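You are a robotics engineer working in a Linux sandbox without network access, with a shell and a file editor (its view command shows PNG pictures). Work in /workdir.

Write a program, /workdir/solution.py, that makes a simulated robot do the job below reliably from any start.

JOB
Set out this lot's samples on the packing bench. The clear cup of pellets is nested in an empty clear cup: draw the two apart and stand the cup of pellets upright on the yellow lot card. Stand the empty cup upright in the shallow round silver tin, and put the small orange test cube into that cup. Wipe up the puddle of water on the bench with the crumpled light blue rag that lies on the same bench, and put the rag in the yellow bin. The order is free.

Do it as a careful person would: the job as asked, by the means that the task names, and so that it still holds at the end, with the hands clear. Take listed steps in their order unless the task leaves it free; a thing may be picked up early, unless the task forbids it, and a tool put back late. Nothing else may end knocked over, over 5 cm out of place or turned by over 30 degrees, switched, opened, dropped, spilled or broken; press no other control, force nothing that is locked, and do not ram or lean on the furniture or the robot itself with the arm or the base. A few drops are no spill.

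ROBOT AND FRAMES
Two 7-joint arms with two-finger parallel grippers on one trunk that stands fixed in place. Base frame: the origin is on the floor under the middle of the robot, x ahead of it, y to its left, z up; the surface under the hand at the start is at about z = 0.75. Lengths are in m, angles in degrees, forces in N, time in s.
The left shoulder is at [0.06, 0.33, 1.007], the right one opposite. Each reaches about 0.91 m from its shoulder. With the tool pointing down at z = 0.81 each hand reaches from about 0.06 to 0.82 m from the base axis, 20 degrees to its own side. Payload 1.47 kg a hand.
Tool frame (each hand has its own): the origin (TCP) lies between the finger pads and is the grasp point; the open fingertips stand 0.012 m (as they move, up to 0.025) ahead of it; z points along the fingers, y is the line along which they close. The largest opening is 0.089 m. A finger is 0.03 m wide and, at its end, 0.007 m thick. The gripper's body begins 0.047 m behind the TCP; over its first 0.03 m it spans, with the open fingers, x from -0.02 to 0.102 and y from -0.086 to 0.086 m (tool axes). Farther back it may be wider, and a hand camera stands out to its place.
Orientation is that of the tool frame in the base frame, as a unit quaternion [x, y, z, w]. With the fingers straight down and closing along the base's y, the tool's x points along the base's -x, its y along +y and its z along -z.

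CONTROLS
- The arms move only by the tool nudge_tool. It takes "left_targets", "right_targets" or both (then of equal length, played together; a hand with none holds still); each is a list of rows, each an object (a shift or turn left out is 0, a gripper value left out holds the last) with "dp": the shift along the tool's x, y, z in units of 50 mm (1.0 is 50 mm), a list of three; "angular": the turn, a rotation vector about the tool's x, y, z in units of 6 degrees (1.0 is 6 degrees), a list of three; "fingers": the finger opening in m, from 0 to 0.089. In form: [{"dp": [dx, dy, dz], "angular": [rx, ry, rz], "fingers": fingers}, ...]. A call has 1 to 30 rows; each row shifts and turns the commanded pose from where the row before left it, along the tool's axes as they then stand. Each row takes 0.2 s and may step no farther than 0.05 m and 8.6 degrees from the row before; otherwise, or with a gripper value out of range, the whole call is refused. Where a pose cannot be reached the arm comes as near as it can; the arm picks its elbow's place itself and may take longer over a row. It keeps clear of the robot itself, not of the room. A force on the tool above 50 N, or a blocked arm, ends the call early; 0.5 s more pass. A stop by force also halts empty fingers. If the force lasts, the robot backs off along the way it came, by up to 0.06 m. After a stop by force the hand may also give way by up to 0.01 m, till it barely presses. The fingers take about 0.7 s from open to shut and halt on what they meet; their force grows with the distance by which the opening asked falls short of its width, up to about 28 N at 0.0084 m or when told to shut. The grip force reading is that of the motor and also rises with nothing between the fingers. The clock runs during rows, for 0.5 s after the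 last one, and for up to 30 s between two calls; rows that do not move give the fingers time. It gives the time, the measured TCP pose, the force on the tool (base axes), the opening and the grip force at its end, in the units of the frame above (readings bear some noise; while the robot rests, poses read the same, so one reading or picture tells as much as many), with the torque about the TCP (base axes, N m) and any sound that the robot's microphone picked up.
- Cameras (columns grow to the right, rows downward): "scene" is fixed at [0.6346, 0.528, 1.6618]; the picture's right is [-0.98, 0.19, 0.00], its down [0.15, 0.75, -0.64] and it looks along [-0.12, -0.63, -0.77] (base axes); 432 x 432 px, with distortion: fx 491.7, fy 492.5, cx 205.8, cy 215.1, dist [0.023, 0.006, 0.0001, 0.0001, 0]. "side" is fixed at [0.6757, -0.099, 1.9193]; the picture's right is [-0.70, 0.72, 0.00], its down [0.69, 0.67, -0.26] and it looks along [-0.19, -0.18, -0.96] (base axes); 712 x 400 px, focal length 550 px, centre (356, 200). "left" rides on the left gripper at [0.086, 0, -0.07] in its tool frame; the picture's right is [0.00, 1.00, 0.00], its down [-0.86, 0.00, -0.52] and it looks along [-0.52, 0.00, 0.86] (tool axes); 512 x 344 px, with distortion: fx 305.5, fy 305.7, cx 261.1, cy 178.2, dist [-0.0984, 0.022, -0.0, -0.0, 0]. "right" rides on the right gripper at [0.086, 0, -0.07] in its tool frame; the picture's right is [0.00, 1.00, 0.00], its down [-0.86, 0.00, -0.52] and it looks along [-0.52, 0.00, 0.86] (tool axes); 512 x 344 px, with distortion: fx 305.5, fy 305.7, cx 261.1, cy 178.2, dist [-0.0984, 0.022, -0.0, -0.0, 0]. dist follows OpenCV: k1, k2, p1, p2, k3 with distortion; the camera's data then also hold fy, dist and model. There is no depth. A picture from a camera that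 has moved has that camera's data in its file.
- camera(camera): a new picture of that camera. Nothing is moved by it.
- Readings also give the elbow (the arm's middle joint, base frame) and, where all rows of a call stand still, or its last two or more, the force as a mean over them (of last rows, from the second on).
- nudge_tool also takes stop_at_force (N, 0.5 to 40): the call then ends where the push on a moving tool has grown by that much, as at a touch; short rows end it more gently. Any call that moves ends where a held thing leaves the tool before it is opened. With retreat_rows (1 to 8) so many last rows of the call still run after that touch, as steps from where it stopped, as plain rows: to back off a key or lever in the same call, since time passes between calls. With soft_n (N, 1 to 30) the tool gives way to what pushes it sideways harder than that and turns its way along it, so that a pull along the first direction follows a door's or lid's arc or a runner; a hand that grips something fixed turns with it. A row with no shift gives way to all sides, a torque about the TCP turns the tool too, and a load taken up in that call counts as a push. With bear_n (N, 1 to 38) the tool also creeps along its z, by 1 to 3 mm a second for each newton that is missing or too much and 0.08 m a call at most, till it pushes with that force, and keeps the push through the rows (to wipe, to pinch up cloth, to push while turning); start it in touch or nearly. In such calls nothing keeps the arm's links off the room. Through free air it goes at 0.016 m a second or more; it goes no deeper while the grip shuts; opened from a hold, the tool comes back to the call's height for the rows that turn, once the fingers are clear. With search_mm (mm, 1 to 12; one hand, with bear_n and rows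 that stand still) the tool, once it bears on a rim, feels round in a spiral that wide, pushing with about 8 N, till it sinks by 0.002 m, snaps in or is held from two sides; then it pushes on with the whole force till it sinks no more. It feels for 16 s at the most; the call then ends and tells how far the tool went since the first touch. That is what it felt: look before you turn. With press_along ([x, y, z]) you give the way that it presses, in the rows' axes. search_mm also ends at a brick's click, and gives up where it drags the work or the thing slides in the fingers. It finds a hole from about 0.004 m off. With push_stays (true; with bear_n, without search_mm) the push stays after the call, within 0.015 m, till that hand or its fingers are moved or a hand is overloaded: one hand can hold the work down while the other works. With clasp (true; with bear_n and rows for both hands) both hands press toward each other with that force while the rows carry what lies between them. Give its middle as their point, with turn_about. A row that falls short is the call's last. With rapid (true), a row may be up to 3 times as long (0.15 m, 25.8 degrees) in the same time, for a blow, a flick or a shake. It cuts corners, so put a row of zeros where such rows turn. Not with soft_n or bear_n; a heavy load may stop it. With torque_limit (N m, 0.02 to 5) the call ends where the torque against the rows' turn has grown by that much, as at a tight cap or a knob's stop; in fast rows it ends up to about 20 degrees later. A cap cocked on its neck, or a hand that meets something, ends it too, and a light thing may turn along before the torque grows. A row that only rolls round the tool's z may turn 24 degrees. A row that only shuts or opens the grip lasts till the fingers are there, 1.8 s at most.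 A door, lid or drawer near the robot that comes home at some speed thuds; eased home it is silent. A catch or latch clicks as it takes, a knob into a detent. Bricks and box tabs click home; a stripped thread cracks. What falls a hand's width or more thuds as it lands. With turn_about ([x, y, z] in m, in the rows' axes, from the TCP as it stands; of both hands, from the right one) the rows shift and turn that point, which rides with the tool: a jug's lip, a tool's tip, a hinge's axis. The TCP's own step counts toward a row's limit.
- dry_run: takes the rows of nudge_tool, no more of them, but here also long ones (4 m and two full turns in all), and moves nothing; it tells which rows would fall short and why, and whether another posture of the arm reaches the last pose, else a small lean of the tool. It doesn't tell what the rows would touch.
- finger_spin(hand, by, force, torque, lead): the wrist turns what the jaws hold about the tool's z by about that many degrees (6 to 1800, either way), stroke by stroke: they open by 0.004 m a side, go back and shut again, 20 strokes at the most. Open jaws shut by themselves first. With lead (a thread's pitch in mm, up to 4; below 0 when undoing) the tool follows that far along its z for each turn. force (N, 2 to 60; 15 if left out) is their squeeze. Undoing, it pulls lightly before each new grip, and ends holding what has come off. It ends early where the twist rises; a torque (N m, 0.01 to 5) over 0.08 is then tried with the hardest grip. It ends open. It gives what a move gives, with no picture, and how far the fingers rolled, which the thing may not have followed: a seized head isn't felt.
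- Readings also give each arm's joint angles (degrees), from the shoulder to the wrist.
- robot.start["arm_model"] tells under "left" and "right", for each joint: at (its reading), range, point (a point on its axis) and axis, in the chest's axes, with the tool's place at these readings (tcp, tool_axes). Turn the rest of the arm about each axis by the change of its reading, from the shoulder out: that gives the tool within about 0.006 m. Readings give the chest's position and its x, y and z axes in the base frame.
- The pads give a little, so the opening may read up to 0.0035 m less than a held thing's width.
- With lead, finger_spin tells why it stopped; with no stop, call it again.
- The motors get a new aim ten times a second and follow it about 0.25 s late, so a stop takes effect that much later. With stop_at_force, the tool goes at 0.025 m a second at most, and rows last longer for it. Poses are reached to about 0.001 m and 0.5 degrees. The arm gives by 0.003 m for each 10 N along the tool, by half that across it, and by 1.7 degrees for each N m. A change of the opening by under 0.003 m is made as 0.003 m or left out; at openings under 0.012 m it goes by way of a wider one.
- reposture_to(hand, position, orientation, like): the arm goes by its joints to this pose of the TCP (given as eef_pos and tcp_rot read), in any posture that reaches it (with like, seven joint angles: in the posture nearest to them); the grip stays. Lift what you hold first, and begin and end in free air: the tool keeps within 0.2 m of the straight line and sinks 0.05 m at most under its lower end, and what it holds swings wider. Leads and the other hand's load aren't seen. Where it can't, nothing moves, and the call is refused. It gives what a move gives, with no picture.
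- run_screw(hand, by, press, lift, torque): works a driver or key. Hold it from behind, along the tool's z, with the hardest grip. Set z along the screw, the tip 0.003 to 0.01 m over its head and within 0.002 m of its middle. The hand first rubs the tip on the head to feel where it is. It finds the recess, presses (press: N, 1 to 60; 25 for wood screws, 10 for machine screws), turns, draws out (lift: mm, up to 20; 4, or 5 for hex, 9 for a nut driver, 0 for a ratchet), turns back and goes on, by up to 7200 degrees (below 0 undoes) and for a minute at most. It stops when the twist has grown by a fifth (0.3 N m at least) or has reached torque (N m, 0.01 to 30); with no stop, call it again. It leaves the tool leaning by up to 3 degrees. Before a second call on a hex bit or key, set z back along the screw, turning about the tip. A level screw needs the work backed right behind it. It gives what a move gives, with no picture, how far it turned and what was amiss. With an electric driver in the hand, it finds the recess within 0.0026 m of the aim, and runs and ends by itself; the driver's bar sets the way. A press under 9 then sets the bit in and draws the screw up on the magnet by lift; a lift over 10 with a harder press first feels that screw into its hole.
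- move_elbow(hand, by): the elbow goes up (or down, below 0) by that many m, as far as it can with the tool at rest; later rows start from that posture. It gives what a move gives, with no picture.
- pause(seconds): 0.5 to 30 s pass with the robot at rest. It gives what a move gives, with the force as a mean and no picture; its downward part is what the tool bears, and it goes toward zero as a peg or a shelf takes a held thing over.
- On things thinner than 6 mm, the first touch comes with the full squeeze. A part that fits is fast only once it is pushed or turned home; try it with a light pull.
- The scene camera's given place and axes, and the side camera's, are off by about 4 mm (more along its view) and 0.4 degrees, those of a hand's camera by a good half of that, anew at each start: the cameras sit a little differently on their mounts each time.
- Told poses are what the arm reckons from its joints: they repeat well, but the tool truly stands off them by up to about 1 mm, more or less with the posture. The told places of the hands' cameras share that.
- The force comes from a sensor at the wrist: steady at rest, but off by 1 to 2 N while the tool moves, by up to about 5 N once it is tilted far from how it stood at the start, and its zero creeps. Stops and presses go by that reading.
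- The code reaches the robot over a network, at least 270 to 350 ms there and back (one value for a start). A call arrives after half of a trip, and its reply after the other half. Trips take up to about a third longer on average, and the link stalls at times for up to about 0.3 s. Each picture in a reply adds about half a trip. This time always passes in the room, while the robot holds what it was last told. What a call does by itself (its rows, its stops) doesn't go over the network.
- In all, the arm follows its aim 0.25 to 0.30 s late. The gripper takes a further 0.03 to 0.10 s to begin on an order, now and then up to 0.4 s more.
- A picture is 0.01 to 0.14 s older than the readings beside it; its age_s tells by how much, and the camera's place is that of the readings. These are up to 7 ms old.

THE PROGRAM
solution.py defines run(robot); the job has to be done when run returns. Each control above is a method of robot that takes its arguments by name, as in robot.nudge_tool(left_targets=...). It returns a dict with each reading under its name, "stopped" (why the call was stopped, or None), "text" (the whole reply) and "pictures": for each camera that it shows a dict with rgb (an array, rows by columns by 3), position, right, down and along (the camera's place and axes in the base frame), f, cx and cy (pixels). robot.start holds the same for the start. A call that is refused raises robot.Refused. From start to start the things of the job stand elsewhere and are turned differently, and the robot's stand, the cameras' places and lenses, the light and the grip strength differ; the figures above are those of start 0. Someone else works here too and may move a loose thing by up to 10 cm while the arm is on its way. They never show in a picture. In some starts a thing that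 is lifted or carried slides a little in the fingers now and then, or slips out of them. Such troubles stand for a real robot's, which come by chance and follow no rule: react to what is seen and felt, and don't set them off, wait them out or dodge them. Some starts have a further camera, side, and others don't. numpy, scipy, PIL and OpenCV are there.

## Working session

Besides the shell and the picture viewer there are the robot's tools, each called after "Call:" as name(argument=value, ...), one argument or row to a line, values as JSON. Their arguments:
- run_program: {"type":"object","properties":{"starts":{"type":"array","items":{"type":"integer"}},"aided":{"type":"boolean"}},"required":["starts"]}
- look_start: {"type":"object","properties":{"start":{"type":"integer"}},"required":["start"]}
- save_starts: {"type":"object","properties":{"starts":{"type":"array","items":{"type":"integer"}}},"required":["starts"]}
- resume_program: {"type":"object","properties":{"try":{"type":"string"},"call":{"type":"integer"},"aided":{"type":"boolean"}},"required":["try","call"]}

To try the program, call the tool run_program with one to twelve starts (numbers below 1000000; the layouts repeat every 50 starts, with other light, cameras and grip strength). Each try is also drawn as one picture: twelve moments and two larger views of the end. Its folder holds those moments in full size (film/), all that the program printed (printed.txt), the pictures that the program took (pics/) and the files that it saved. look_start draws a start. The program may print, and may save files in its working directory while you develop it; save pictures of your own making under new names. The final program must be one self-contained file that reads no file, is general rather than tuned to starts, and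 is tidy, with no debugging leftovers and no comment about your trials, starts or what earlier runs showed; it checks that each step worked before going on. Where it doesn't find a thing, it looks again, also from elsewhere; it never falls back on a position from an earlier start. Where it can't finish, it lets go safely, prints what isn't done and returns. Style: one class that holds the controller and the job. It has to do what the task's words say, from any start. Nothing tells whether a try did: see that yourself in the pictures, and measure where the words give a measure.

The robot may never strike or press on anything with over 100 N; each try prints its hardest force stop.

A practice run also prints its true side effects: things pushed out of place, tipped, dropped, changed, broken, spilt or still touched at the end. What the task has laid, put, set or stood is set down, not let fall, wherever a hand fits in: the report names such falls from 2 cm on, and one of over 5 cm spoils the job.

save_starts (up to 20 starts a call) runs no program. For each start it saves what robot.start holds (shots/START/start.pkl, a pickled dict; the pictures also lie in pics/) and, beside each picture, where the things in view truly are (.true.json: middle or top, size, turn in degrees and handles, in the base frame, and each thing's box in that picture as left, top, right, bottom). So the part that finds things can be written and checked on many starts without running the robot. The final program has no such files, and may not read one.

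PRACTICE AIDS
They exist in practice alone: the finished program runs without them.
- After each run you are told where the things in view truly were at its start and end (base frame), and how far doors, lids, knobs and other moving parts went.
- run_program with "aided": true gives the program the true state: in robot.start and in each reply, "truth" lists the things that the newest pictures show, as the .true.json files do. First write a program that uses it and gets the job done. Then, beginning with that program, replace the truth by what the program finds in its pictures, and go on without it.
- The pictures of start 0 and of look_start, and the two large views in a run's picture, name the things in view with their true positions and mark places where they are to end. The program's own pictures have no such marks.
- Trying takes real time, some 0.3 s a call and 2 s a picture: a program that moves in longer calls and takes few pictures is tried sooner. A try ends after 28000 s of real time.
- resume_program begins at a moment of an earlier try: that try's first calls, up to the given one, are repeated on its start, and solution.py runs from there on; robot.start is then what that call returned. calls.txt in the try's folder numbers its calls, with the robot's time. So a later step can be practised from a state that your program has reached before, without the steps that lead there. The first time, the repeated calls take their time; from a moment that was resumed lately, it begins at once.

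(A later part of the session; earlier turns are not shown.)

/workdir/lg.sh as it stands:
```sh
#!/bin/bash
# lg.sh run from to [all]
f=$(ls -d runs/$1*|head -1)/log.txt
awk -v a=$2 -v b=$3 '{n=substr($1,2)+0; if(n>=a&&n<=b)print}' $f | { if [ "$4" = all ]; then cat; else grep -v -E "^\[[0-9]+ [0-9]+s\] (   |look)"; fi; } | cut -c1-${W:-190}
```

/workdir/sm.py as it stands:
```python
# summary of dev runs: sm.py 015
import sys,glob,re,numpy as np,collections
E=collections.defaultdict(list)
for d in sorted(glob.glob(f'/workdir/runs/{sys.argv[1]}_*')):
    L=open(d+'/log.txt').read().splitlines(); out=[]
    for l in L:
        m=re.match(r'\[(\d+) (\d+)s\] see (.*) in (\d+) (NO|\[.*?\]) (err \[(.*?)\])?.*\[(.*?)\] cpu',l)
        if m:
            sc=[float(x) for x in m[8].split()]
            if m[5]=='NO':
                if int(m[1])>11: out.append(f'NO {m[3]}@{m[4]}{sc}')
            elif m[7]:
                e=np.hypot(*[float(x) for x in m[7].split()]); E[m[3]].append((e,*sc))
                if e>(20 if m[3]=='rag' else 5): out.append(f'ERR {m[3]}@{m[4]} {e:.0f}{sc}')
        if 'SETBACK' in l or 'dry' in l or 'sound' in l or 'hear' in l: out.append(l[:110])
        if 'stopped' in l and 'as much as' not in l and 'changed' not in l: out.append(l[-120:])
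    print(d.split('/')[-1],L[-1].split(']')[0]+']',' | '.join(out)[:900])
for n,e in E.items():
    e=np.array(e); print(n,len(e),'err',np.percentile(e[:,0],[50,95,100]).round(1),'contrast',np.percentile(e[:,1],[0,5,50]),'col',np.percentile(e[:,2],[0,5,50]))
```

Call:
run_program(
  starts=[11,35,12,13,14,15,16,17],
  aided=true,
)

```text
start 11: the program ran to its end; ended at 994 s after 507 calls; force stops 0; side effects: none; picture: runs/015_start11/film.png
truly, at the start (base frame, m): sample cup middle [0.4, -0.08, 0.799], turned -90.0 degrees; lot card middle [0.329, 0.045, 0.75], turned 82.0 degrees; weighing cup middle [0.4, -0.08, 0.79], turned -90.0 degrees; empty sample tin middle [0.345, 0.217, 0.761], turned -180.0 degrees; orange test cube middle [0.419, 0.223, 0.76], turned 122.0 degrees; bench rag middle [0.748, -0.479, 0.759], its own corners [[0.711, -0.428, 0.751], [0.692, -0.504, 0.751], [0.793, -0.516, 0.751], [0.804, -0.476, 0.752]], 33% lying open; parts bin middle [0.298, -0.246, 0.787], turned -138.0 degrees; desiccant carton middle [0.45, -0.655, 0.842], turned -93.0 degrees; desiccant sachet middle [0.55, -0.2, 0.753]; desiccant sachet middle [0.55, -0.13, 0.753]; desiccant sachet middle [0.64, -0.2, 0.753]
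truly, at the end (base frame, m): sample cup middle [0.33, 0.044, 0.796], turned -75.0 degrees; lot card middle [0.329, 0.045, 0.75], turned 82.0 degrees; weighing cup middle [0.344, 0.215, 0.794], turned -60.0 degrees; empty sample tin middle [0.345, 0.217, 0.761], turned -180.0 degrees; orange test cube middle [0.419, 0.223, 0.76], turned 122.0 degrees; bench rag middle [0.303, -0.244, 0.769], its own corners [[0.292, -0.195, 0.754], [0.285, -0.25, 0.754], [0.32, -0.279, 0.754], [0.328, -0.252, 0.754]], 30% lying open; parts bin middle [0.298, -0.246, 0.787], turned -138.0 degrees; desiccant carton middle [0.45, -0.655, 0.842], turned -93.0 degrees; code scanner scan button middle [0.55, 0.54, 0.829], slid to -0.0 (shut 0.0, open 0.005); mailer box middle [0.625, 0.33, 0.783], turned -90.0 degrees
truly, parts that move: code scanner scan button slides from 0 (shut) to 5 (open) mm: -0 at the start, -0 to -0 on the way, -0 at the end; mailer box lid turns from 0 (shut) to 150 (open) degrees: 115 at the start, 110 to 115 on the way, 115 at the end; mailer box tuck flap turns from 90 (shut) to 0 (open) degrees: -0 at the start, -0 to -0 on the way, -0 at the end; mailer box lid turns from 0 (shut) to 150 (open) degrees: 110 at the start, 110 to 110 on the way, 110 at the end; mailer box lid turns from 0 (shut) to 150 (open) degrees: 110.3 at the start, 110.3 to 110.3 on the way, 110.3 at the end
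[98 184s] SETBACK the cube cannot be made out from close by
[135 256s] SETBACK the cube cannot be made out from close by
[172 329s] SETBACK the cube cannot be made out from close by
[210 403s] SETBACK the cube cannot be made out from close by
[247 475s] SETBACK the cube cannot be made out from close by
[280 548s] SETBACK it does not look done
[293 573s] SETBACK it does not look done
[357 699s] SETBACK the cube cannot be made out from close by
[394 770s] SETBACK the cube cannot be made out from close by
[431 843s] SETBACK the cube cannot be made out from close by
[468 916s] SETBACK the cube cannot be made out from close by
[505 989s] SETBACK the cube cannot be made out from close by
Done: stand the cup of pellets on the card.
Done: stand the empty cup in the tin.
Not done: put the cube into the empty cup (the cube cannot be made out from close by).
Done: wipe up the puddle.
Done: put the rag in the bin.

start 35: the program ran to its end; ended at 333 s after 160 calls; force stops 0; side effects: none; picture: runs/015_start35/film.png
truly, at the start (base frame, m): sample cup middle [0.4, -0.13, 0.799], turned -90.0 degrees; lot card middle [0.347, 0.012, 0.75], turned 78.0 degrees; weighing cup middle [0.4, -0.13, 0.79], turned -90.0 degrees; empty sample tin middle [0.428, 0.311, 0.761], turned -96.0 degrees; orange test cube middle [0.337, -0.199, 0.76], turned 117.0 degrees; bench rag middle [0.748, -0.529, 0.759], its own corners [[0.711, -0.478, 0.751], [0.692, -0.554, 0.751], [0.793, -0.566, 0.751], [0.804, -0.526, 0.752]], 33% lying open; parts bin middle [0.37, -0.291, 0.787], turned 108.0 degrees; desiccant carton middle [0.45, -0.705, 0.842], turned -93.0 degrees; bagged spool middle [0.61, -0.01, 0.781], turned -70.0 degrees; desiccant sachet middle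 [0.55, -0.25, 0.753]; desiccant sachet middle [0.64, -0.25, 0.753]; mailer box middle [0.775, -0.751, 1.113], turned -90.0 degrees; mailer box middle [0.775, -0.762, 1.047], turned -90.0 degrees; desiccant sachet middle [0.55, -0.18, 0.753]; mailer box middle [0.775, -0.747, 1.179], turned -90.0 degrees; mailer box middle [0.775, -0.768, 0.981], turned -90.0 degrees
truly, at the end (base frame, m): sample cup middle [0.347, 0.012, 0.796], turned -75.0 degrees; lot card middle [0.347, 0.012, 0.75], turned 78.0 degrees; weighing cup middle [0.428, 0.311, 0.794], turned -30.0 degrees; empty sample tin middle [0.428, 0.311, 0.761], turned -96.0 degrees; orange test cube middle [0.433, 0.313, 0.768], turned 26.0 degrees; bench rag middle [0.368, -0.283, 0.767], its own corners [[0.412, -0.273, 0.754], [0.389, -0.271, 0.754], [0.333, -0.275, 0.754], [0.362, -0.31, 0.758]], 31% lying open; parts bin middle [0.371, -0.292, 0.787], turned 108.0 degrees; desiccant carton middle [0.45, -0.705, 0.842], turned -93.0 degrees; mailer box middle [0.625, 0.28, 0.783], turned -90.0 degrees; desiccant sachet middle [0.55, -0.25, 0.753]
truly, parts that move: mailer box lid turns from 0 (shut) to 150 (open) degrees: 115 at the start, 110 to 115 on the way, 115 at the end; code scanner scan button slides from 0 (shut) to 5 (open) mm: -0 at the start, -0 to -0 on the way, -0 at the end; mailer box tuck flap turns from 90 (shut) to 0 (open) degrees: -0 at the start, -0 to -0 on the way, -0 at the end; mailer box lid turns from 0 (shut) to 150 (open) degrees: 110.3 at the start, 110.3 to 110.3 on the way, 110.3 at the end; mailer box lid turns from 0 (shut) to 150 (open) degrees: 110 at the start, 110 to 110 on the way, 110 at the end
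[124 252s] SETBACK it does not look done
Done: stand the cup of pellets on the card.
Done: stand the empty cup in the tin.
Done: put the cube into the empty cup.
Done: wipe up the puddle.
Done: put the rag in the bin.

start 12: the program ran to its end; ended at 359 s after 161 calls; force stops 0; side effects: none; picture: runs/015_start12/film.png
truly, at the start (base frame, m): sample cup middle [0.35, -0.13, 0.799], turned -90.0 degrees; lot card middle [0.232, 0.2, 0.75], turned 105.0 degrees; weighing cup middle [0.35, -0.13, 0.79], turned -90.0 degrees; empty sample tin middle [0.282, 0.376, 0.761], turned -140.0 degrees; orange test cube middle [0.27, -0.144, 0.76], turned -19.0 degrees; bench rag middle [0.698, -0.529, 0.759], its own corners [[0.661, -0.478, 0.751], [0.642, -0.554, 0.751], [0.744, -0.566, 0.751], [0.754, -0.526, 0.752]], 33% lying open; parts bin middle [0.362, -0.285, 0.787], turned -105.0 degrees; bagged spool middle [0.56, -0.01, 0.781], turned -70.0 degrees; desiccant sachet middle [0.5, -0.18, 0.753]; desiccant sachet middle [0.5, -0.25, 0.753]; desiccant sachet middle [0.59, -0.18, 0.753]; mailer box lid middle [0.723, 0.28, 0.918], turned to 115.0 degrees (shut 0.0, open 150.0); desiccant sachet middle [0.59, -0.25, 0.753]; mailer box middle [0.575, 0.28, 0.783], turned -90.0 degrees; desiccant carton middle [0.4, -0.705, 0.842], turned -93.0 degrees; bagged spool middle [0.79, 0.03, 0.781], turned -120.0 degrees
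truly, at the end (base frame, m): sample cup middle [0.231, 0.2, 0.796], turned -75.0 degrees; lot card middle [0.232, 0.2, 0.75], turned 105.0 degrees; weighing cup middle [0.284, 0.377, 0.794], turned -16.0 degrees; empty sample tin middle [0.282, 0.376, 0.761], turned -140.0 degrees; orange test cube middle [0.284, 0.377, 0.768], turned 34.0 degrees; bench rag middle [0.373, -0.276, 0.768], its own corners [[0.361, -0.244, 0.754], [0.371, -0.283, 0.754], [0.413, -0.307, 0.758], [0.396, -0.247, 0.758]], 29% lying open; parts bin middle [0.362, -0.286, 0.787], turned -105.0 degrees; code scanner scan button middle [0.5, 0.49, 0.829], slid to -0.0 (shut 0.0, open 0.005); desiccant carton middle [0.4, -0.705, 0.842], turned -93.0 degrees; mailer box middle [0.575, 0.28, 0.783], turned -90.0 degrees; mailer box lid middle [0.723, 0.28, 0.918], turned to 115.0 degrees (shut 0.0, open 150.0); desiccant sachet middle [0.5, -0.25, 0.753]
truly, parts that move: mailer box lid turns from 0 (shut) to 150 (open) degrees: 115 at the start, 110 to 115 on the way, 115 at the end; code scanner scan button slides from 0 (shut) to 5 (open) mm: -0 at the start, -0 to -0 on the way, -0 at the end; mailer box lid turns from 0 (shut) to 150 (open) degrees: 110.3 at the start, 110.3 to 110.3 on the way, 110.3 at the end; mailer box lid turns from 0 (shut) to 150 (open) degrees: 110 at the start, 110 to 110 on the way, 110 at the end
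[122 255s] SETBACK it does not look done
Done: stand the cup of pellets on the card.
Done: stand the empty cup in the tin.
Done: put the cube into the empty cup.
Done: wipe up the puddle.
Done: put the rag in the bin.

start 13: the program ran to its end; ended at 314 s after 153 calls; force stops 0; side effects: none; picture: runs/015_start13/film.png
truly, at the start (base frame, m): sample cup middle [0.4, -0.13, 0.799], turned -90.0 degrees; lot card middle [0.384, 0.009, 0.75], turned -87.0 degrees; weighing cup middle [0.4, -0.13, 0.79], turned -90.0 degrees; empty sample tin middle [0.428, 0.253, 0.761], turned 86.0 degrees; orange test cube middle [0.352, 0.19, 0.76], turned 76.0 degrees; bench rag middle [0.748, -0.529, 0.759], its own corners [[0.711, -0.478, 0.751], [0.692, -0.554, 0.751], [0.793, -0.566, 0.751], [0.804, -0.526, 0.752]], 33% lying open; parts bin middle [0.304, -0.281, 0.787], turned 137.0 degrees; desiccant sachet middle [0.55, -0.25, 0.753]; desiccant sachet middle [0.55, -0.18, 0.753]
truly, at the end (base frame, m): sample cup middle [0.383, 0.008, 0.796], turned -75.0 degrees; lot card middle [0.384, 0.009, 0.75], turned -87.0 degrees; weighing cup middle [0.427, 0.252, 0.794], turned -50.0 degrees; empty sample tin middle [0.428, 0.253, 0.761], turned 86.0 degrees; orange test cube middle [0.427, 0.252, 0.768], turned 0.0 degrees; bench rag middle [0.298, -0.278, 0.768], its own corners [[0.342, -0.274, 0.754], [0.315, -0.247, 0.754], [0.256, -0.284, 0.754], [0.323, -0.305, 0.754]], 31% lying open; parts bin middle [0.304, -0.281, 0.787], turned 137.0 degrees; code scanner scan button middle [0.55, 0.49, 0.829], slid to -0.0 (shut 0.0, open 0.005); desiccant carton middle [0.45, -0.705, 0.842], turned -93.0 degrees; mailer box middle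 [0.625, 0.28, 0.783], turned -90.0 degrees; desiccant sachet middle [0.55, -0.25, 0.753]
truly, parts that move: code scanner scan button slides from 0 (shut) to 5 (open) mm: -0 at the start, -0 to -0 on the way, -0 at the end; mailer box lid turns from 0 (shut) to 150 (open) degrees: 115 at the start, 110 to 115 on the way, 115 at the end; mailer box tuck flap turns from 90 (shut) to 0 (open) degrees: -0 at the start, -0 to -0 on the way, -0 at the end; mailer box lid turns from 0 (shut) to 150 (open) degrees: 110 at the start, 110 to 110 on the way, 110 at the end; mailer box lid turns from 0 (shut) to 150 (open) degrees: 110.3 at the start, 110.3 to 110.3 on the way, 110.3 at the end; mailer box lid turns from 0 (shut) to 150 (open) degrees: 109.8 at the start, 109.8 to 109.8 on the way, 109.8 at the end
[118 224s] SETBACK it does not look done
Done: stand the cup of pellets on the card.
Done: stand the empty cup in the tin.
Done: put the cube into the empty cup.
Done: wipe up the puddle.
Done: put the rag in the bin.

start 14: the program ran to its end; ended at 299 s after 152 calls; force stops 0; side effects: none; picture: runs/015_start14/film.png
truly, at the start (base frame, m): sample cup middle [0.4, -0.08, 0.799], turned -90.0 degrees; lot card middle [0.328, 0.066, 0.75], turned 118.0 degrees; weighing cup middle [0.4, -0.08, 0.79], turned -90.0 degrees; empty sample tin middle [0.369, 0.247, 0.761], turned 159.0 degrees; orange test cube middle [0.491, 0.213, 0.76], turned 163.0 degrees; bench rag middle [0.748, -0.479, 0.759], its own corners [[0.711, -0.428, 0.751], [0.692, -0.504, 0.751], [0.793, -0.516, 0.751], [0.804, -0.476, 0.752]], 33% lying open; parts bin middle [0.42, -0.249, 0.787], turned 3.0 degrees; desiccant sachet middle [0.55, -0.2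, 0.753]; bagged spool middle [0.61, 0.04, 0.781], turned -70.0 degrees; desiccant carton middle [0.45, -0.655, 0.842], turned -93.0 degrees; desiccant sachet middle [0.55, -0.13, 0.753]; desiccant sachet middle [0.64, -0.2, 0.753]
truly, at the end (base frame, m): sample cup middle [0.328, 0.066, 0.796], turned -75.0 degrees; lot card middle [0.328, 0.066, 0.75], turned 118.0 degrees; weighing cup middle [0.368, 0.245, 0.794], turned -53.0 degrees; empty sample tin middle [0.369, 0.247, 0.761], turned 159.0 degrees; orange test cube middle [0.37, 0.246, 0.768], turned 119.0 degrees; bench rag middle [0.422, -0.253, 0.77], its own corners [[0.423, -0.217, 0.763], [0.436, -0.206, 0.761], [0.399, -0.295, 0.754], [0.437, -0.266, 0.762]], 26% lying open; parts bin middle [0.42, -0.249, 0.787], turned 3.0 degrees; desiccant carton middle [0.45, -0.655, 0.842], turned -93.0 degrees; code scanner scan button middle [0.55, 0.54, 0.829], slid to -0.0 (shut 0.0, open 0.005); mailer box middle [0.625, 0.33, 0.783], turned -90.0 degrees
truly, parts that move: mailer box lid turns from 0 (shut) to 150 (open) degrees: 115 at the start, 110 to 115 on the way, 115 at the end; code scanner scan button slides from 0 (shut) to 5 (open) mm: -0 at the start, -0 to -0 on the way, -0 at the end; mailer box lid turns from 0 (shut) to 150 (open) degrees: 110 at the start, 110 to 110 on the way, 110 at the end; mailer box lid turns from 0 (shut) to 150 (open) degrees: 110.3 at the start, 110.3 to 110.3 on the way, 110.3 at the end
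[117 218s] SETBACK it does not look done
Done: stand the cup of pellets on the card.
Done: stand the empty cup in the tin.
Done: put the cube into the empty cup.
Done: wipe up the puddle.
Done: put the rag in the bin.

start 15: the program ran to its end; ended at 370 s after 170 calls; force stops 0; side effects: none; picture: runs/015_start15/film.png
truly, at the start (base frame, m): sample cup middle [0.4, -0.13, 0.799], turned -90.0 degrees; lot card middle [0.399, 0.024, 0.75], turned 74.0 degrees; weighing cup middle [0.4, -0.13, 0.79], turned -90.0 degrees; empty sample tin middle [0.302, 0.168, 0.761], turned 167.0 degrees; orange test cube middle [0.305, 0.061, 0.76], turned 119.0 degrees; bench rag middle [0.748, -0.529, 0.759], its own corners [[0.711, -0.478, 0.751], [0.692, -0.554, 0.751], [0.794, -0.566, 0.751], [0.804, -0.526, 0.752]], 33% lying open; parts bin middle [0.399, -0.276, 0.787], turned -122.0 degrees; desiccant sachet middle [0.55, -0.25, 0.753]; bagged spool middle [0.61, -0.01, 0.781], turned -70.0 degrees; desiccant sachet middle [0.55, -0.18, 0.753]; desiccant carton middle [0.45, -0.705, 0.842], turned -93.0 degrees; desiccant sachet middle [0.64, -0.25, 0.753]; desiccant sachet middle [0.64, -0.18, 0.753]
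truly, at the end (base frame, m): sample cup middle [0.398, 0.023, 0.796], turned -76.0 degrees; lot card middle [0.399, 0.024, 0.75], turned 74.0 degrees; weighing cup middle [0.3, 0.166, 0.794], turned -61.0 degrees; empty sample tin middle [0.302, 0.168, 0.761], turned 167.0 degrees; orange test cube middle [0.284, 0.17, 0.768], turned 74.0 degrees; bench rag middle [0.408, -0.275, 0.769], its own corners [[0.371, -0.243, 0.754], [0.387, -0.232, 0.756], [0.424, -0.316, 0.754], [0.448, -0.29, 0.775]], 27% lying open; parts bin middle [0.399, -0.276, 0.787], turned -122.0 degrees; desiccant carton middle [0.449, -0.717, 0.842], turned -97.0 degrees; mailer box middle [0.625, 0.28, 0.783], turned -90.0 degrees; desiccant sachet middle [0.55, -0.25, 0.753]
truly, parts that move: mailer box lid turns from 0 (shut) to 150 (open) degrees: 115 at the start, 110 to 115 on the way, 110.3 at the end; code scanner scan button slides from 0 (shut) to 5 (open) mm: -0 at the start, -0 to -0 on the way, -0 at the end; mailer box lid turns from 0 (shut) to 150 (open) degrees: 110 at the start, 110 to 110 on the way, 110 at the end; mailer box lid turns from 0 (shut) to 150 (open) degrees: 110.3 at the start, 110.3 to 110.3 on the way, 110.3 at the end
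[132 266s] SETBACK it does not look done
Done: stand the cup of pellets on the card.
Done: stand the empty cup in the tin.
Done: put the cube into the empty cup.
Done: wipe up the puddle.
Done: put the rag in the bin.

start 16: the program ran to its end; ended at 324 s after 157 calls; force stops 0; side effects: none; picture: runs/015_start16/film.png
truly, at the start (base frame, m): sample cup middle [0.35, -0.13, 0.799], turned -90.0 degrees; lot card middle [0.342, 0.037, 0.75], turned -72.0 degrees; weighing cup middle [0.35, -0.13, 0.79], turned -90.0 degrees; empty sample tin middle [0.353, 0.295, 0.761], turned 31.0 degrees; orange test cube middle [0.23, 0.164, 0.76], turned -108.0 degrees; bench rag middle [0.698, -0.529, 0.759], its own corners [[0.661, -0.478, 0.751], [0.642, -0.554, 0.751], [0.743, -0.566, 0.751], [0.754, -0.526, 0.752]], 33% lying open; parts bin middle [0.3, -0.296, 0.787], turned -84.0 degrees; mailer box tuck flap middle [0.785, 0.28, 1.037], turned to -0.0 degrees (shut 90.0, open 0.0); mailer box lid middle [0.723, 0.28, 0.918], turned to 115.0 degrees (shut 0.0, open 150.0); bagged spool middle [0.56, -0.01, 0.781], turned -70.0 degrees; mailer box middle [0.575, 0.28, 0.783], turned -90.0 degrees; bagged spool middle [0.79, 0.03, 0.781], turned -120.0 degrees; desiccant sachet middle [0.5, -0.25, 0.753]; desiccant sachet middle [0.5, -0.18, 0.753]
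truly, at the end (base frame, m): sample cup middle [0.343, 0.036, 0.796], turned -75.0 degrees; lot card middle [0.342, 0.037, 0.75], turned -72.0 degrees; weighing cup middle [0.353, 0.297, 0.794], turned -46.0 degrees; empty sample tin middle [0.353, 0.295, 0.761], turned 31.0 degrees; orange test cube middle [0.353, 0.295, 0.768], turned -88.0 degrees; bench rag middle [0.294, -0.3, 0.768], its own corners [[0.317, -0.305, 0.766], [0.334, -0.322, 0.754], [0.248, -0.316, 0.754], [0.273, -0.305, 0.787]], 24% lying open; parts bin middle [0.3, -0.296, 0.787], turned -84.0 degrees; desiccant carton middle [0.4, -0.705, 0.842], turned -93.0 degrees; mailer box middle [0.575, 0.28, 0.783], turned -90.0 degrees; mailer box lid middle [0.723, 0.28, 0.918], turned to 115.0 degrees (shut 0.0, open 150.0); desiccant sachet middle [0.5, -0.25, 0.753]; mailer box tuck flap middle [0.785, 0.28, 1.037], turned to -0.0 degrees (shut 90.0, open 0.0)
truly, parts that move: mailer box tuck flap turns from 90 (shut) to 0 (open) degrees: -0 at the start, -0 to -0 on the way, -0 at the end; mailer box lid turns from 0 (shut) to 150 (open) degrees: 115 at the start, 110 to 115 on the way, 115 at the end; code scanner scan button slides from 0 (shut) to 5 (open) mm: -0 at the start, -0 to -0 on the way, -0 at the end
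[119 224s] SETBACK it does not look done
Done: stand the cup of pellets on the card.
Done: stand the empty cup in the tin.
Done: put the cube into the empty cup.
Done: wipe up the puddle.
Done: put the rag in the bin.

start 17: the program ran to its end; ended at 316 s after 153 calls; force stops 0; side effects: none; picture: runs/015_start17/film.png
truly, at the start (base frame, m): sample cup middle [0.4, -0.08, 0.799], turned -90.0 degrees; lot card middle [0.392, 0.316, 0.75], turned -172.0 degrees; weighing cup middle [0.4, -0.08, 0.79], turned -90.0 degrees; empty sample tin middle [0.411, 0.468, 0.761], turned 149.0 degrees; orange test cube middle [0.408, 0.003, 0.76], turned 97.0 degrees; bench rag middle [0.748, -0.479, 0.759], its own corners [[0.711, -0.428, 0.751], [0.692, -0.504, 0.751], [0.793, -0.516, 0.751], [0.804, -0.476, 0.752]], 33% lying open; parts bin middle [0.386, -0.221, 0.787], turned 16.0 degrees; desiccant sachet middle [0.55, -0.2, 0.753]; bagged spool middle [0.61, 0.04, 0.781], turned -70.0 degrees; desiccant sachet middle [0.55, -0.13, 0.753]; desiccant sachet middle [0.64, -0.2, 0.753]; desiccant sachet middle [0.64, -0.13, 0.753]
truly, at the end (base frame, m): sample cup middle [0.394, 0.317, 0.796], turned -33.0 degrees; lot card middle [0.392, 0.316, 0.75], turned -172.0 degrees; weighing cup middle [0.412, 0.47, 0.794], turned -19.0 degrees; empty sample tin middle [0.411, 0.468, 0.761], turned 149.0 degrees; orange test cube middle [0.411, 0.47, 0.768], turned 119.0 degrees; bench rag middle [0.381, -0.222, 0.773], its own corners [[0.388, -0.187, 0.754], [0.414, -0.217, 0.754], [0.388, -0.275, 0.757], [0.396, -0.22, 0.78]], 25% lying open; parts bin middle [0.386, -0.221, 0.787], turned 16.0 degrees; desiccant carton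 middle [0.45, -0.655, 0.842], turned -93.0 degrees; code scanner scan button middle [0.55, 0.54, 0.829], slid to -0.0 (shut 0.0, open 0.005); mailer box middle [0.625, 0.33, 0.783], turned -90.0 degrees
truly, parts that move: code scanner scan button slides from 0 (shut) to 5 (open) mm: -0 at the start, -0 to -0 on the way, -0 at the end; mailer box lid turns from 0 (shut) to 150 (open) degrees: 115 at the start, 110 to 115 on the way, 115 at the end; mailer box tuck flap turns from 90 (shut) to 0 (open) degrees: -0 at the start, -0 to -0 on the way, -0 at the end; mailer box lid turns from 0 (shut) to 150 (open) degrees: 110 at the start, 110 to 110 on the way, 110 at the end; mailer box lid turns from 0 (shut) to 150 (open) degrees: 110.3 at the start, 110.3 to 110.3 on the way, 110.3 at the end
[116 232s] SETBACK it does not look done
Done: stand the cup of pellets on the card.
Done: stand the empty cup in the tin.
Done: put the cube into the empty cup.
Done: wipe up the puddle.
Done: put the rag in the bin.
```

```bash
cd /workdir; python3 sm.py 015; ./lg.sh 015_start11 62 98; W=150 ./lg.sh 015_start15 95 170 all | grep -v look
```

```text
015_start11 [507 994s] NO rag@11[0.0, 0.0] | NO cube@70[0.5, 0.25] | NO cube@80[-0.0, 0.0] | NO cube@88[0.0, 0.0] | NO cube@98[-0.0, 0.0] | [98 184s] SETBACK the cube cannot be made out from close by | NO cube@107[0.0, 0.0] | NO cube@117[-0.0, 0.0] | NO cube@125[0.0, 0.0] | NO cube@135[0.0, 0.0] | [135 256s] SETBACK the cube cannot be made out from close by | NO cube@144[0.0, 0.0] | NO cube@154[-0.0, 0.0] | NO cube@162[0.38, 0.16] | NO cube@170[0.54, 0.55] | NO cube@172[-0.0, 0.0] | [172 329s] SETBACK the cube cannot be made out from close by | NO cube@181[0.0, 0.0] | NO cube@191[0.0, 0.0] | NO cube@199[0.0, 0.0] | NO cube@210[0.0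, 0.0] | [210 403s] SETBACK the cube cannot be made out from close by | NO cube@219[0.43, 0.16] | NO cube@229[-0.0, 0.0] | NO cube@237[0.0, 0.0] | NO cube@247[-0.0, 0.0] | [247 475s] SETBACK the cube cannot be made out from close by | [278 546s] look right bench_is_dry | [280 548s] lo
015_start12 [161 358s] NO rag@11[0.0, 0.0] | NO cube@75[0.72, 0.43] | [120 251s] look right bench_is_dry | [122 255s] look right bench_is_dry | [122 255s] SETBACK it does not look done | [140 317s] look right bench_is_dry | [142 321s] look right bench_is_dry
015_start13 [153 313s] ERR tin@3 5[0.91, 1.0] | ERR card@3 5[0.91, 1.0] | [116 221s] look right bench_is_dry | [118 224s] look right bench_is_dry | [118 224s] SETBACK it does not look done | [131 262s] look right bench_is_dry | [133 265s] look right bench_is_dry
015_start14 [152 298s] NO empty cup@79[0.54, 0.56] | NO empty cup@79[0.54, 0.56] | [115 215s] look right bench_is_dry | [117 218s] look right bench_is_dry | [117 218s] SETBACK it does not look done | [130 253s] look right bench_is_dry | [132 256s] look right bench_is_dry
015_start15 [170 370s] NO rag@11[0.0, 0.0] | NO cube@73[0.75, 0.29] | NO cube@86[0.68, 0.45] | [130 263s] look right bench_is_dry | [132 266s] look right bench_is_dry | [132 266s] SETBACK it does not look done | [149 330s] look right bench_is_dry | [151 332s] look right bench_is_dry
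015_start16 [157 324s] NO cube@72[0.75, 0.38] | [117 221s] look right bench_is_dry | [119 224s] look right bench_is_dry | [119 224s] SETBACK it does not look done | [133 268s] look right bench_is_dry | [135 271s] look right bench_is_dry
015_start17 [153 316s] NO cube@71[0.68, 0.37] | [114 229s] look right bench_is_dry | [116 232s] look right bench_is_dry | [116 232s] SETBACK it does not look done | [131 270s] look right bench_is_dry | [133 273s] look right bench_is_dry
015_start35 [160 333s] NO rag@11[0.0, 0.0] | NO cube@76[0.63, 0.4] | NO cube@78[0.08, 0.78] | [122 250s] look right bench_is_dry | [124 252s] look right bench_is_dry | [124 252s] SETBACK it does not look done | [136 278s] look right bench_is_dry | [138 280s] look right bench_is_dry | ERR bin@144 5[0.87, 0.93]
tin 83 err [1.4 3.4 5.1] contrast [0.59  0.602 0.77 ] col [0.62 0.65 1.  ]
card 48 err [1.  2.8 5.2] contrast [0.84 0.87 0.91] col [0.96   0.9805 1.    ]
cube 90 err [1.7 2.4 4.8] contrast [0.55 0.65 0.89] col [0.56   0.6545 0.97  ]
pellet cup 56 err [1.1 2.4 3.8] contrast [0.75  0.795 0.96 ] col [0.91 0.99 1.  ]
bin 32 err [1.2 2.6 5.1] contrast [0.85 0.87 0.95] col [0.81   0.9355 1.    ]
rag 24 err [11.2 14.8 15.7] contrast [0. 0. 0.] col [0. 0. 0.]
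empty cup 54 err [1.1 2.6 3.7] contrast [0.59   0.6265 0.94  ] col [0.61 0.64 0.98]
[63 116s] see tin in 63 [0.3432 0.2155 0.    ] err [-1.8 -1.5] [0.74 0.99] cpu 0.1
[63 116s] see empty cup in 63 [0.3425 0.2135 0.    ] err [-1.5 -1.5] [0.97 1.  ] cpu 0.0
[65 118s] see cube in 65 [ 0.4188  0.2215 32.5   ] err [-0.3 -1.5] yaw 0 [0.89 0.97] cpu 0.1
[66 118s] turn cube [200.   0.]
[70 130s] see cube in 70 NO  [0.5  0.25] cpu 0.2
[74 142s] see cube in 74 [ 0.4188  0.2215 31.9   ] err [-0.3 -1.5] yaw -0 [0.89 0.99] cpu 0.1
[75 142s] turn cube [20.  0.]
[78 146s] see cube in 78 [ 0.4185  0.2213 30.6   ] err [-0.5 -1.7] yaw -1 [0.65 0.66] cpu 0.2
[80 149s] see cube in 80 NO  [-0.  0.] cpu 0.3
[83 153s] see cube in 83 [ 0.4188  0.2213 33.1   ] err [-0.3 -1.7] yaw 1 [0.89 0.97] cpu 0.1
[84 153s] turn cube [189.   0.]
[88 165s] see cube in 88 NO  [0. 0.] cpu 0.2
[92 177s] see cube in 92 [ 0.4188  0.2215 32.5   ] err [-0.3 -1.5] yaw 0 [0.89 0.96] cpu 0.1
[93 177s] turn cube [20.  0.]
[96 181s] see cube in 96 [ 0.4182  0.2213 29.9   ] err [-0.8 -1.7] yaw -2 [0.65 0.66] cpu 0.2
[98 184s] see cube in 98 NO  [-0.  0.] cpu 0.3
[98 184s] SETBACK the cube cannot be made out from close by
[95 182s]    left 28 {'stop_at_force': 1.5} [0.3003, 0.1663, 0.8092] F [-0.2, -0.2, 0.1] w 0.02 g 21.4 q7 -159.1 ez 1.30  
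[96 184s]    left 2  [0.301, 0.1659, 0.8107] F [0.8, -0.1, 2.5] w 0.026 g 0.0 q7 -159.2 ez 1.30  
[97 186s]    left 7  [0.3006, 0.1667, 0.9102] F [0.4, 0.0, 0.2] w 0.026 g 0.1 q7 -159.3 ez 1.28  
[98 188s]    left 4  [0.3007, 0.168, 0.9805] F [-0.1, 0.0, 0.0] w 0.026 g 0.0 q7 -166.8 ez 1.30  
[99 188s] see tin in 99 [0.3002 0.1685 0.    ] err [-1.7  0.5] [0.66 0.79] cpu 0.0
[99 188s] cube in cup True
[100 191s]    left 10  [0.3597, 0.3611, 1.1008] F [0.3, -0.1, 0.2] w 0.026 g 0.1 q7 -149.8 ez 1.27  
[101 194s]    right 9  [0.5619, -0.3775, 0.9806] F [0.0, -0.6, 0.1] w 0.0887 g 0.1 q7 -163.9 ez 1.29  
[102 194s] wet [(1353, [0.579, -0.45])]
[103 196s]    right 3  [0.5498, -0.4342, 0.9808] F [0.0, -0.3, 0.4] w 0.0887 g 0.1 q7 -170.0 ez 1.27  
[104 196s] wet [(1356, [0.58, -0.45])]
[105 198s]    right 5  [0.5618, -0.4194, 0.9814] F [0.1, -0.4, 0.6] w 0.0887 g 0.1 q7 -154.6 ez 1.30  
[106 198s] see rag in 106 [  0.7369  -0.5265 161.943 ] err [-11.1   2.5] [0 0] cpu 0.1
[107 202s]    right 8  [0.7344, -0.5267, 0.9016] F [-0.1, -0.4, 0.1] w 0.0648 g 0.1 q7 -175.6 ez 1.17  
[108 203s]    right 3  [0.7342, -0.5266, 0.8421] F [-0.1, -0.5, 0.6] w 0.0648 g 0.1 q7 -175.2 ez 1.15  
[109 203s] see rag in 109 [  0.7391  -0.5287 162.5649] err [-8.9  0.3] [0 0] cpu 0.1
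[110 205s]    right 2  [0.7364, -0.5274, 0.8093] F [0.0, -0.2, 0.6] w 0.0648 g 0.1 q7 -175.0 ez 1.14  
[111 207s]    right 7 {'stop_at_force': 4.0} [0.7364, -0.5272, 0.7826] F [0.0, -0.5, 0.2] w 0.0648 g 0.1 q7 -174.8 ez 1.13  
[112 209s]    right 2  [0.7366, -0.5272, 0.7831] F [0.0, -0.4, 0.2] w 0.0032 g 28.2 q7 -174.8 ez 1.13  
[113 211s]    right 7  [0.7366, -0.5273, 0.8891] F [0.0, -0.4, -0.1] w 0.0032 g 28.0 q7 -175.1 ez 1.16  
[114 213s]    right 3  [0.7368, -0.5273, 0.9537] F [0.2, -0.5, 0.0] w 0.0032 g 28.1 q7 -175.3 ez 1.16  
[115 216s]    right 9  [0.5721, -0.3666, 0.9544] F [-0.1, -0.5, 0.3] w 0.0032 g 28.0 q7 -154.8 ez 1.29  
[116 218s]    right 6  [0.5713, -0.3666, 0.8088] F [-0.3, -0.3, 0.2] w 0.0032 g 28.2 q7 -152.8 ez 1.26  
[117 220s]    right 11 {'stop_at_force': 3.0} [0.5721, -0.3668, 0.7803] F [0.3, -0.5, 1.3] w 0.0032 g 28.2 q7 -152.1 ez 1.25 stopped in row 10 (right 
[118 225s]    right 16 {'bear_n': 5} [0.5074, -0.4904, 0.7799] F [0.9, 2.0, 4.9] w 0.0032 g 27.9 q7 -169.5 ez 1.27  
[119 229s]    right 16 {'bear_n': 5} [0.5798, -0.3755, 0.7798] F [-1.9, -2.6, 5.6] w 0.0032 g 28.3 q7 -152.0 ez 1.25  
[120 233s]    right 16 {'bear_n': 5} [0.5268, -0.4988, 0.7798] F [1.5, 1.9, 4.9] w 0.0032 g 28.4 q7 -169.1 ez 1.26  
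[121 237s]    right 16 {'bear_n': 5} [0.5986, -0.3863, 0.7797] F [-1.6, -2.8, 5.9] w 0.0032 g 27.6 q7 -152.3 ez 1.24  
[122 241s]    right 16 {'bear_n': 5} [0.5458, -0.5074, 0.7798] F [1.4, 1.9, 5.1] w 0.0032 g 27.8 q7 -168.2 ez 1.25  
[123 245s]    right 16 {'bear_n': 5} [0.6188, -0.3973, 0.78] F [-1.7, -2.8, 5.8] w 0.0032 g 28.2 q7 -152.7 ez 1.23  
[124 249s]    right 16 {'bear_n': 5} [0.5646, -0.5177, 0.7799] F [1.8, 1.1, 4.8] w 0.0032 g 27.8 q7 -168.3 ez 1.24  
[125 253s]    right 16 {'bear_n': 5} [0.637, -0.4082, 0.7798] F [-1.7, -2.5, 5.3] w 0.0032 g 27.7 q7 -152.9 ez 1.22  
[126 257s]    right 16 {'bear_n': 5} [0.5834, -0.5279, 0.7797] F [1.1, 2.0, 4.8] w 0.0032 g 27.8 q7 -167.4 ez 1.23  
[127 260s]    right 8  [0.5815, -0.5297, 0.8873] F [-0.1, -0.2, -0.1] w 0.0032 g 27.8 q7 -169.1 ez 1.26  
[128 261s]    right 3  [0.5817, -0.5294, 0.9545] F [-0.2, -0.2, -0.3] w 0.0032 g 27.9 q7 -169.5 ez 1.27  
[129 263s]    right 6  [0.6187, -0.3792, 0.9898] F [0.1, -0.5, -0.1] w 0.0032 g 28.0 q7 -153.0 ez 1.27  
[130 263s] wet [(141, [0.617, -0.534]), (127, [0.571, -0.526]), (117, [0.546, -0.516]), (26, [0.576, -0.471]), (21, [0.639, -0.504]), (17, [0.647, -0.
[131 266s]    right 6  [0.5427, -0.5212, 0.9891] F [0.1, -0.2, -0.3] w 0.0032 g 28.1 q7 -172.1 ez 1.29  
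[132 266s] wet [(117, [0.545, -0.516]), (73, [0.662, -0.454]), (41, [0.572, -0.517]), (30, [0.576, -0.472]), (27, [0.647, -0.482]), (10, [0.64, -0.495
[134 271s]    right 7  [0.6268, -0.3772, 0.9549] F [-0.3, -0.5, -0.3] w 0.0032 g 28.0 q7 -146.5 ez 1.26  
[135 273s]    right 6  [0.6258, -0.3782, 0.8098] F [-0.2, -0.4, 0.1] w 0.0032 g 27.8 q7 -143.6 ez 1.23  
[136 276s]    right 11 {'stop_at_force': 3.0} [0.6267, -0.3783, 0.7872] F [-0.3, -0.1, -0.1] w 0.0032 g 27.9 q7 -143.1 ez 1.23 stopped in row 9 (right
[137 281s]    right 22 {'bear_n': 5} [0.5148, -0.5447, 0.7792] F [0.8, 2.2, 5.3] w 0.0032 g 28.1 q7 -165.7 ez 1.26  
[138 286s]    right 22 {'bear_n': 5} [0.6335, -0.3886, 0.7793] F [-2.1, -2.5, 5.5] w 0.0032 g 27.6 q7 -142.9 ez 1.22  
[139 291s]    right 22 {'bear_n': 5} [0.5358, -0.5554, 0.7791] F [1.5, 1.5, 4.8] w 0.0032 g 27.2 q7 -164.5 ez 1.24  
[140 297s]    right 22 {'bear_n': 5} [0.6533, -0.4011, 0.7794] F [-1.9, -2.6, 4.9] w 0.0032 g 28.0 q7 -143.6 ez 1.20  
[141 302s]    right 22 {'bear_n': 5} [0.5549, -0.5617, 0.779] F [4.1, 6.7, 5.4] w 0.0032 g 28.1 q7 -163.6 ez 1.24  
[142 307s]    right 22 {'bear_n': 5} [0.6708, -0.4197, 0.7795] F [-2.2, -2.0, 4.9] w 0.0032 g 28.2 q7 -145.4 ez 1.19  
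[143 312s]    right 22 {'bear_n': 5} [0.5752, -0.5768, 0.7789] F [4.4, 4.1, 5.0] w 0.0032 g 28.2 q7 -163.8 ez 1.22  
[144 318s]    right 22 {'bear_n': 5} [0.6892, -0.4311, 0.7792] F [-1.4, -2.8, 4.5] w 0.0032 g 28.1 q7 -145.8 ez 1.17  
[145 323s]    right 22 {'bear_n': 5} [0.5922, -0.592, 0.7791] F [1.4, 1.2, 5.6] w 0.0032 g 28.2 q7 -163.3 ez 1.21  
[146 326s]    right 8  [0.591, -0.593, 0.8867] F [-0.4, -0.5, -0.3] w 0.0032 g 28.0 q7 -165.8 ez 1.24  
[147 327s]    right 3  [0.591, -0.5931, 0.9546] F [-0.2, -0.5, -0.4] w 0.0032 g 27.8 q7 -166.9 ez 1.25  
[148 330s]    right 8  [0.6184, -0.3798, 0.9899] F [-0.2, -0.5, -0.2] w 0.0032 g 27.7 q7 -150.6 ez 1.27  
[149 330s] wet []
[150 332s]    right 6  [0.5421, -0.5214, 0.9897] F [-0.3, -0.6, -0.7] w 0.0032 g 28.3 q7 -170.4 ez 1.29  
[151 332s] wet []
[152 336s]    right 14  [0.4145, -0.1677, 0.9807] F [-0.2, -0.4, 0.1] w 0.0032 g 28.0 q7 -157.5 ez 1.30  
[153 336s] see bin in 153 [  0.4     -0.2773 148.1   ] err [ 1.  -1.3] yaw 0 [0.95 1.  ] cpu 0.2
[154 336s] turn bin [-32.   0.]
[155 340s]    right 7  [0.3995, -0.2778, 0.9605] F [-0.2, -0.3, -0.4] w 0.0032 g 28.0 q7 -153.8 ez 1.29  
[156 340s] see bin in 156 [  0.3998  -0.2775 147.5   ] err [ 0.7 -1.5] yaw -0 [0.95 0.98] cpu 0.8
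[157 344s]    right 8  [0.4, -0.2776, 0.8597] F [0.0, -0.5, -0.1] w 0.0032 g 28.2 q7 -151.7 ez 1.30  
[158 348s]    right 17 {'stop_at_force': 2.0} [0.4002, -0.2772, 0.7924] F [-0.1, -0.6, 0.1] w 0.0032 g 27.7 q7 -143.6 ez 1.30  
[159 350s]    right 2  [0.4002, -0.2772, 0.7927] F [0.2, -0.5, 0.7] w 0.03 g 0.1 q7 -143.6 ez 1.30  
[160 352s]    right 8  [0.3994, -0.2781, 0.9102] F [-0.3, -0.4, -0.1] w 0.03 g 0.2 q7 -154.0 ez 1.29  
[161 354s]    right 7  [0.3989, -0.2778, 0.9801] F [-0.1, -0.5, 0.1] w 0.03 g 0.1 q7 -173.9 ez 1.30  
[162 354s] see bin in 162 [  0.3988  -0.2775 148.1   ] err [-0.3 -1.5] yaw 0 [0.96 1.  ] cpu 0.3
[162 354s] rag in bin True
[163 358s]    right 8  [0.3794, -0.4402, 1.1206] F [-0.3, -0.4, 0.0] w 0.03 g 0.1 q7 -175.6 ez 1.29  
[164 361s]    left 14  [0.398, 0.0231, 0.9109] F [0.4, 0.4, 0.4] w 0.0887 g 0.1 q7 -164.9 ez 1.30  
[165 361s] see pellet cup in 165 [0.3978 0.023  0.    ] err [-0.2  0. ] [0.97 1.  ] cpu 0.1
[165 361s] see card in 165 [3.983e-01 2.350e-02 7.380e+01] err [-0.7 -0.5] yaw -0 [0.91 1.  ] cpu 0.2
[166 364s]    left 7  [0.2996, 0.1684, 0.911] F [0.3, 0.4, 0.1] w 0.0887 g 0.0 q7 -162.7 ez 1.28  
[167 364s] see tin in 167 [0.301  0.1682 0.    ] err [-1.   0.2] [0.73 0.95] cpu 0.0
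[167 364s] see empty cup in 167 [0.3002 0.1665 0.    ] err [0.3 0.5] [0.97 1.  ] cpu 0.0
[168 367s]    left 4  [0.301, 0.169, 0.9813] F [-0.4, 0.1, 0.4] w 0.0887 g 0.1 q7 -166.7 ez 1.30  
[169 367s] see tin in 169 [0.3003 0.1682 0.    ] err [-1.7  0.2] [0.63 0.8 ] cpu 0.0
[169 367s] cube in cup True
[170 370s]    left 10  [0.3599, 0.3607, 1.101] F [0.3, -0.3, 0.4] w 0.0887 g 0.0 q7 -149.2 ez 1.27  
```

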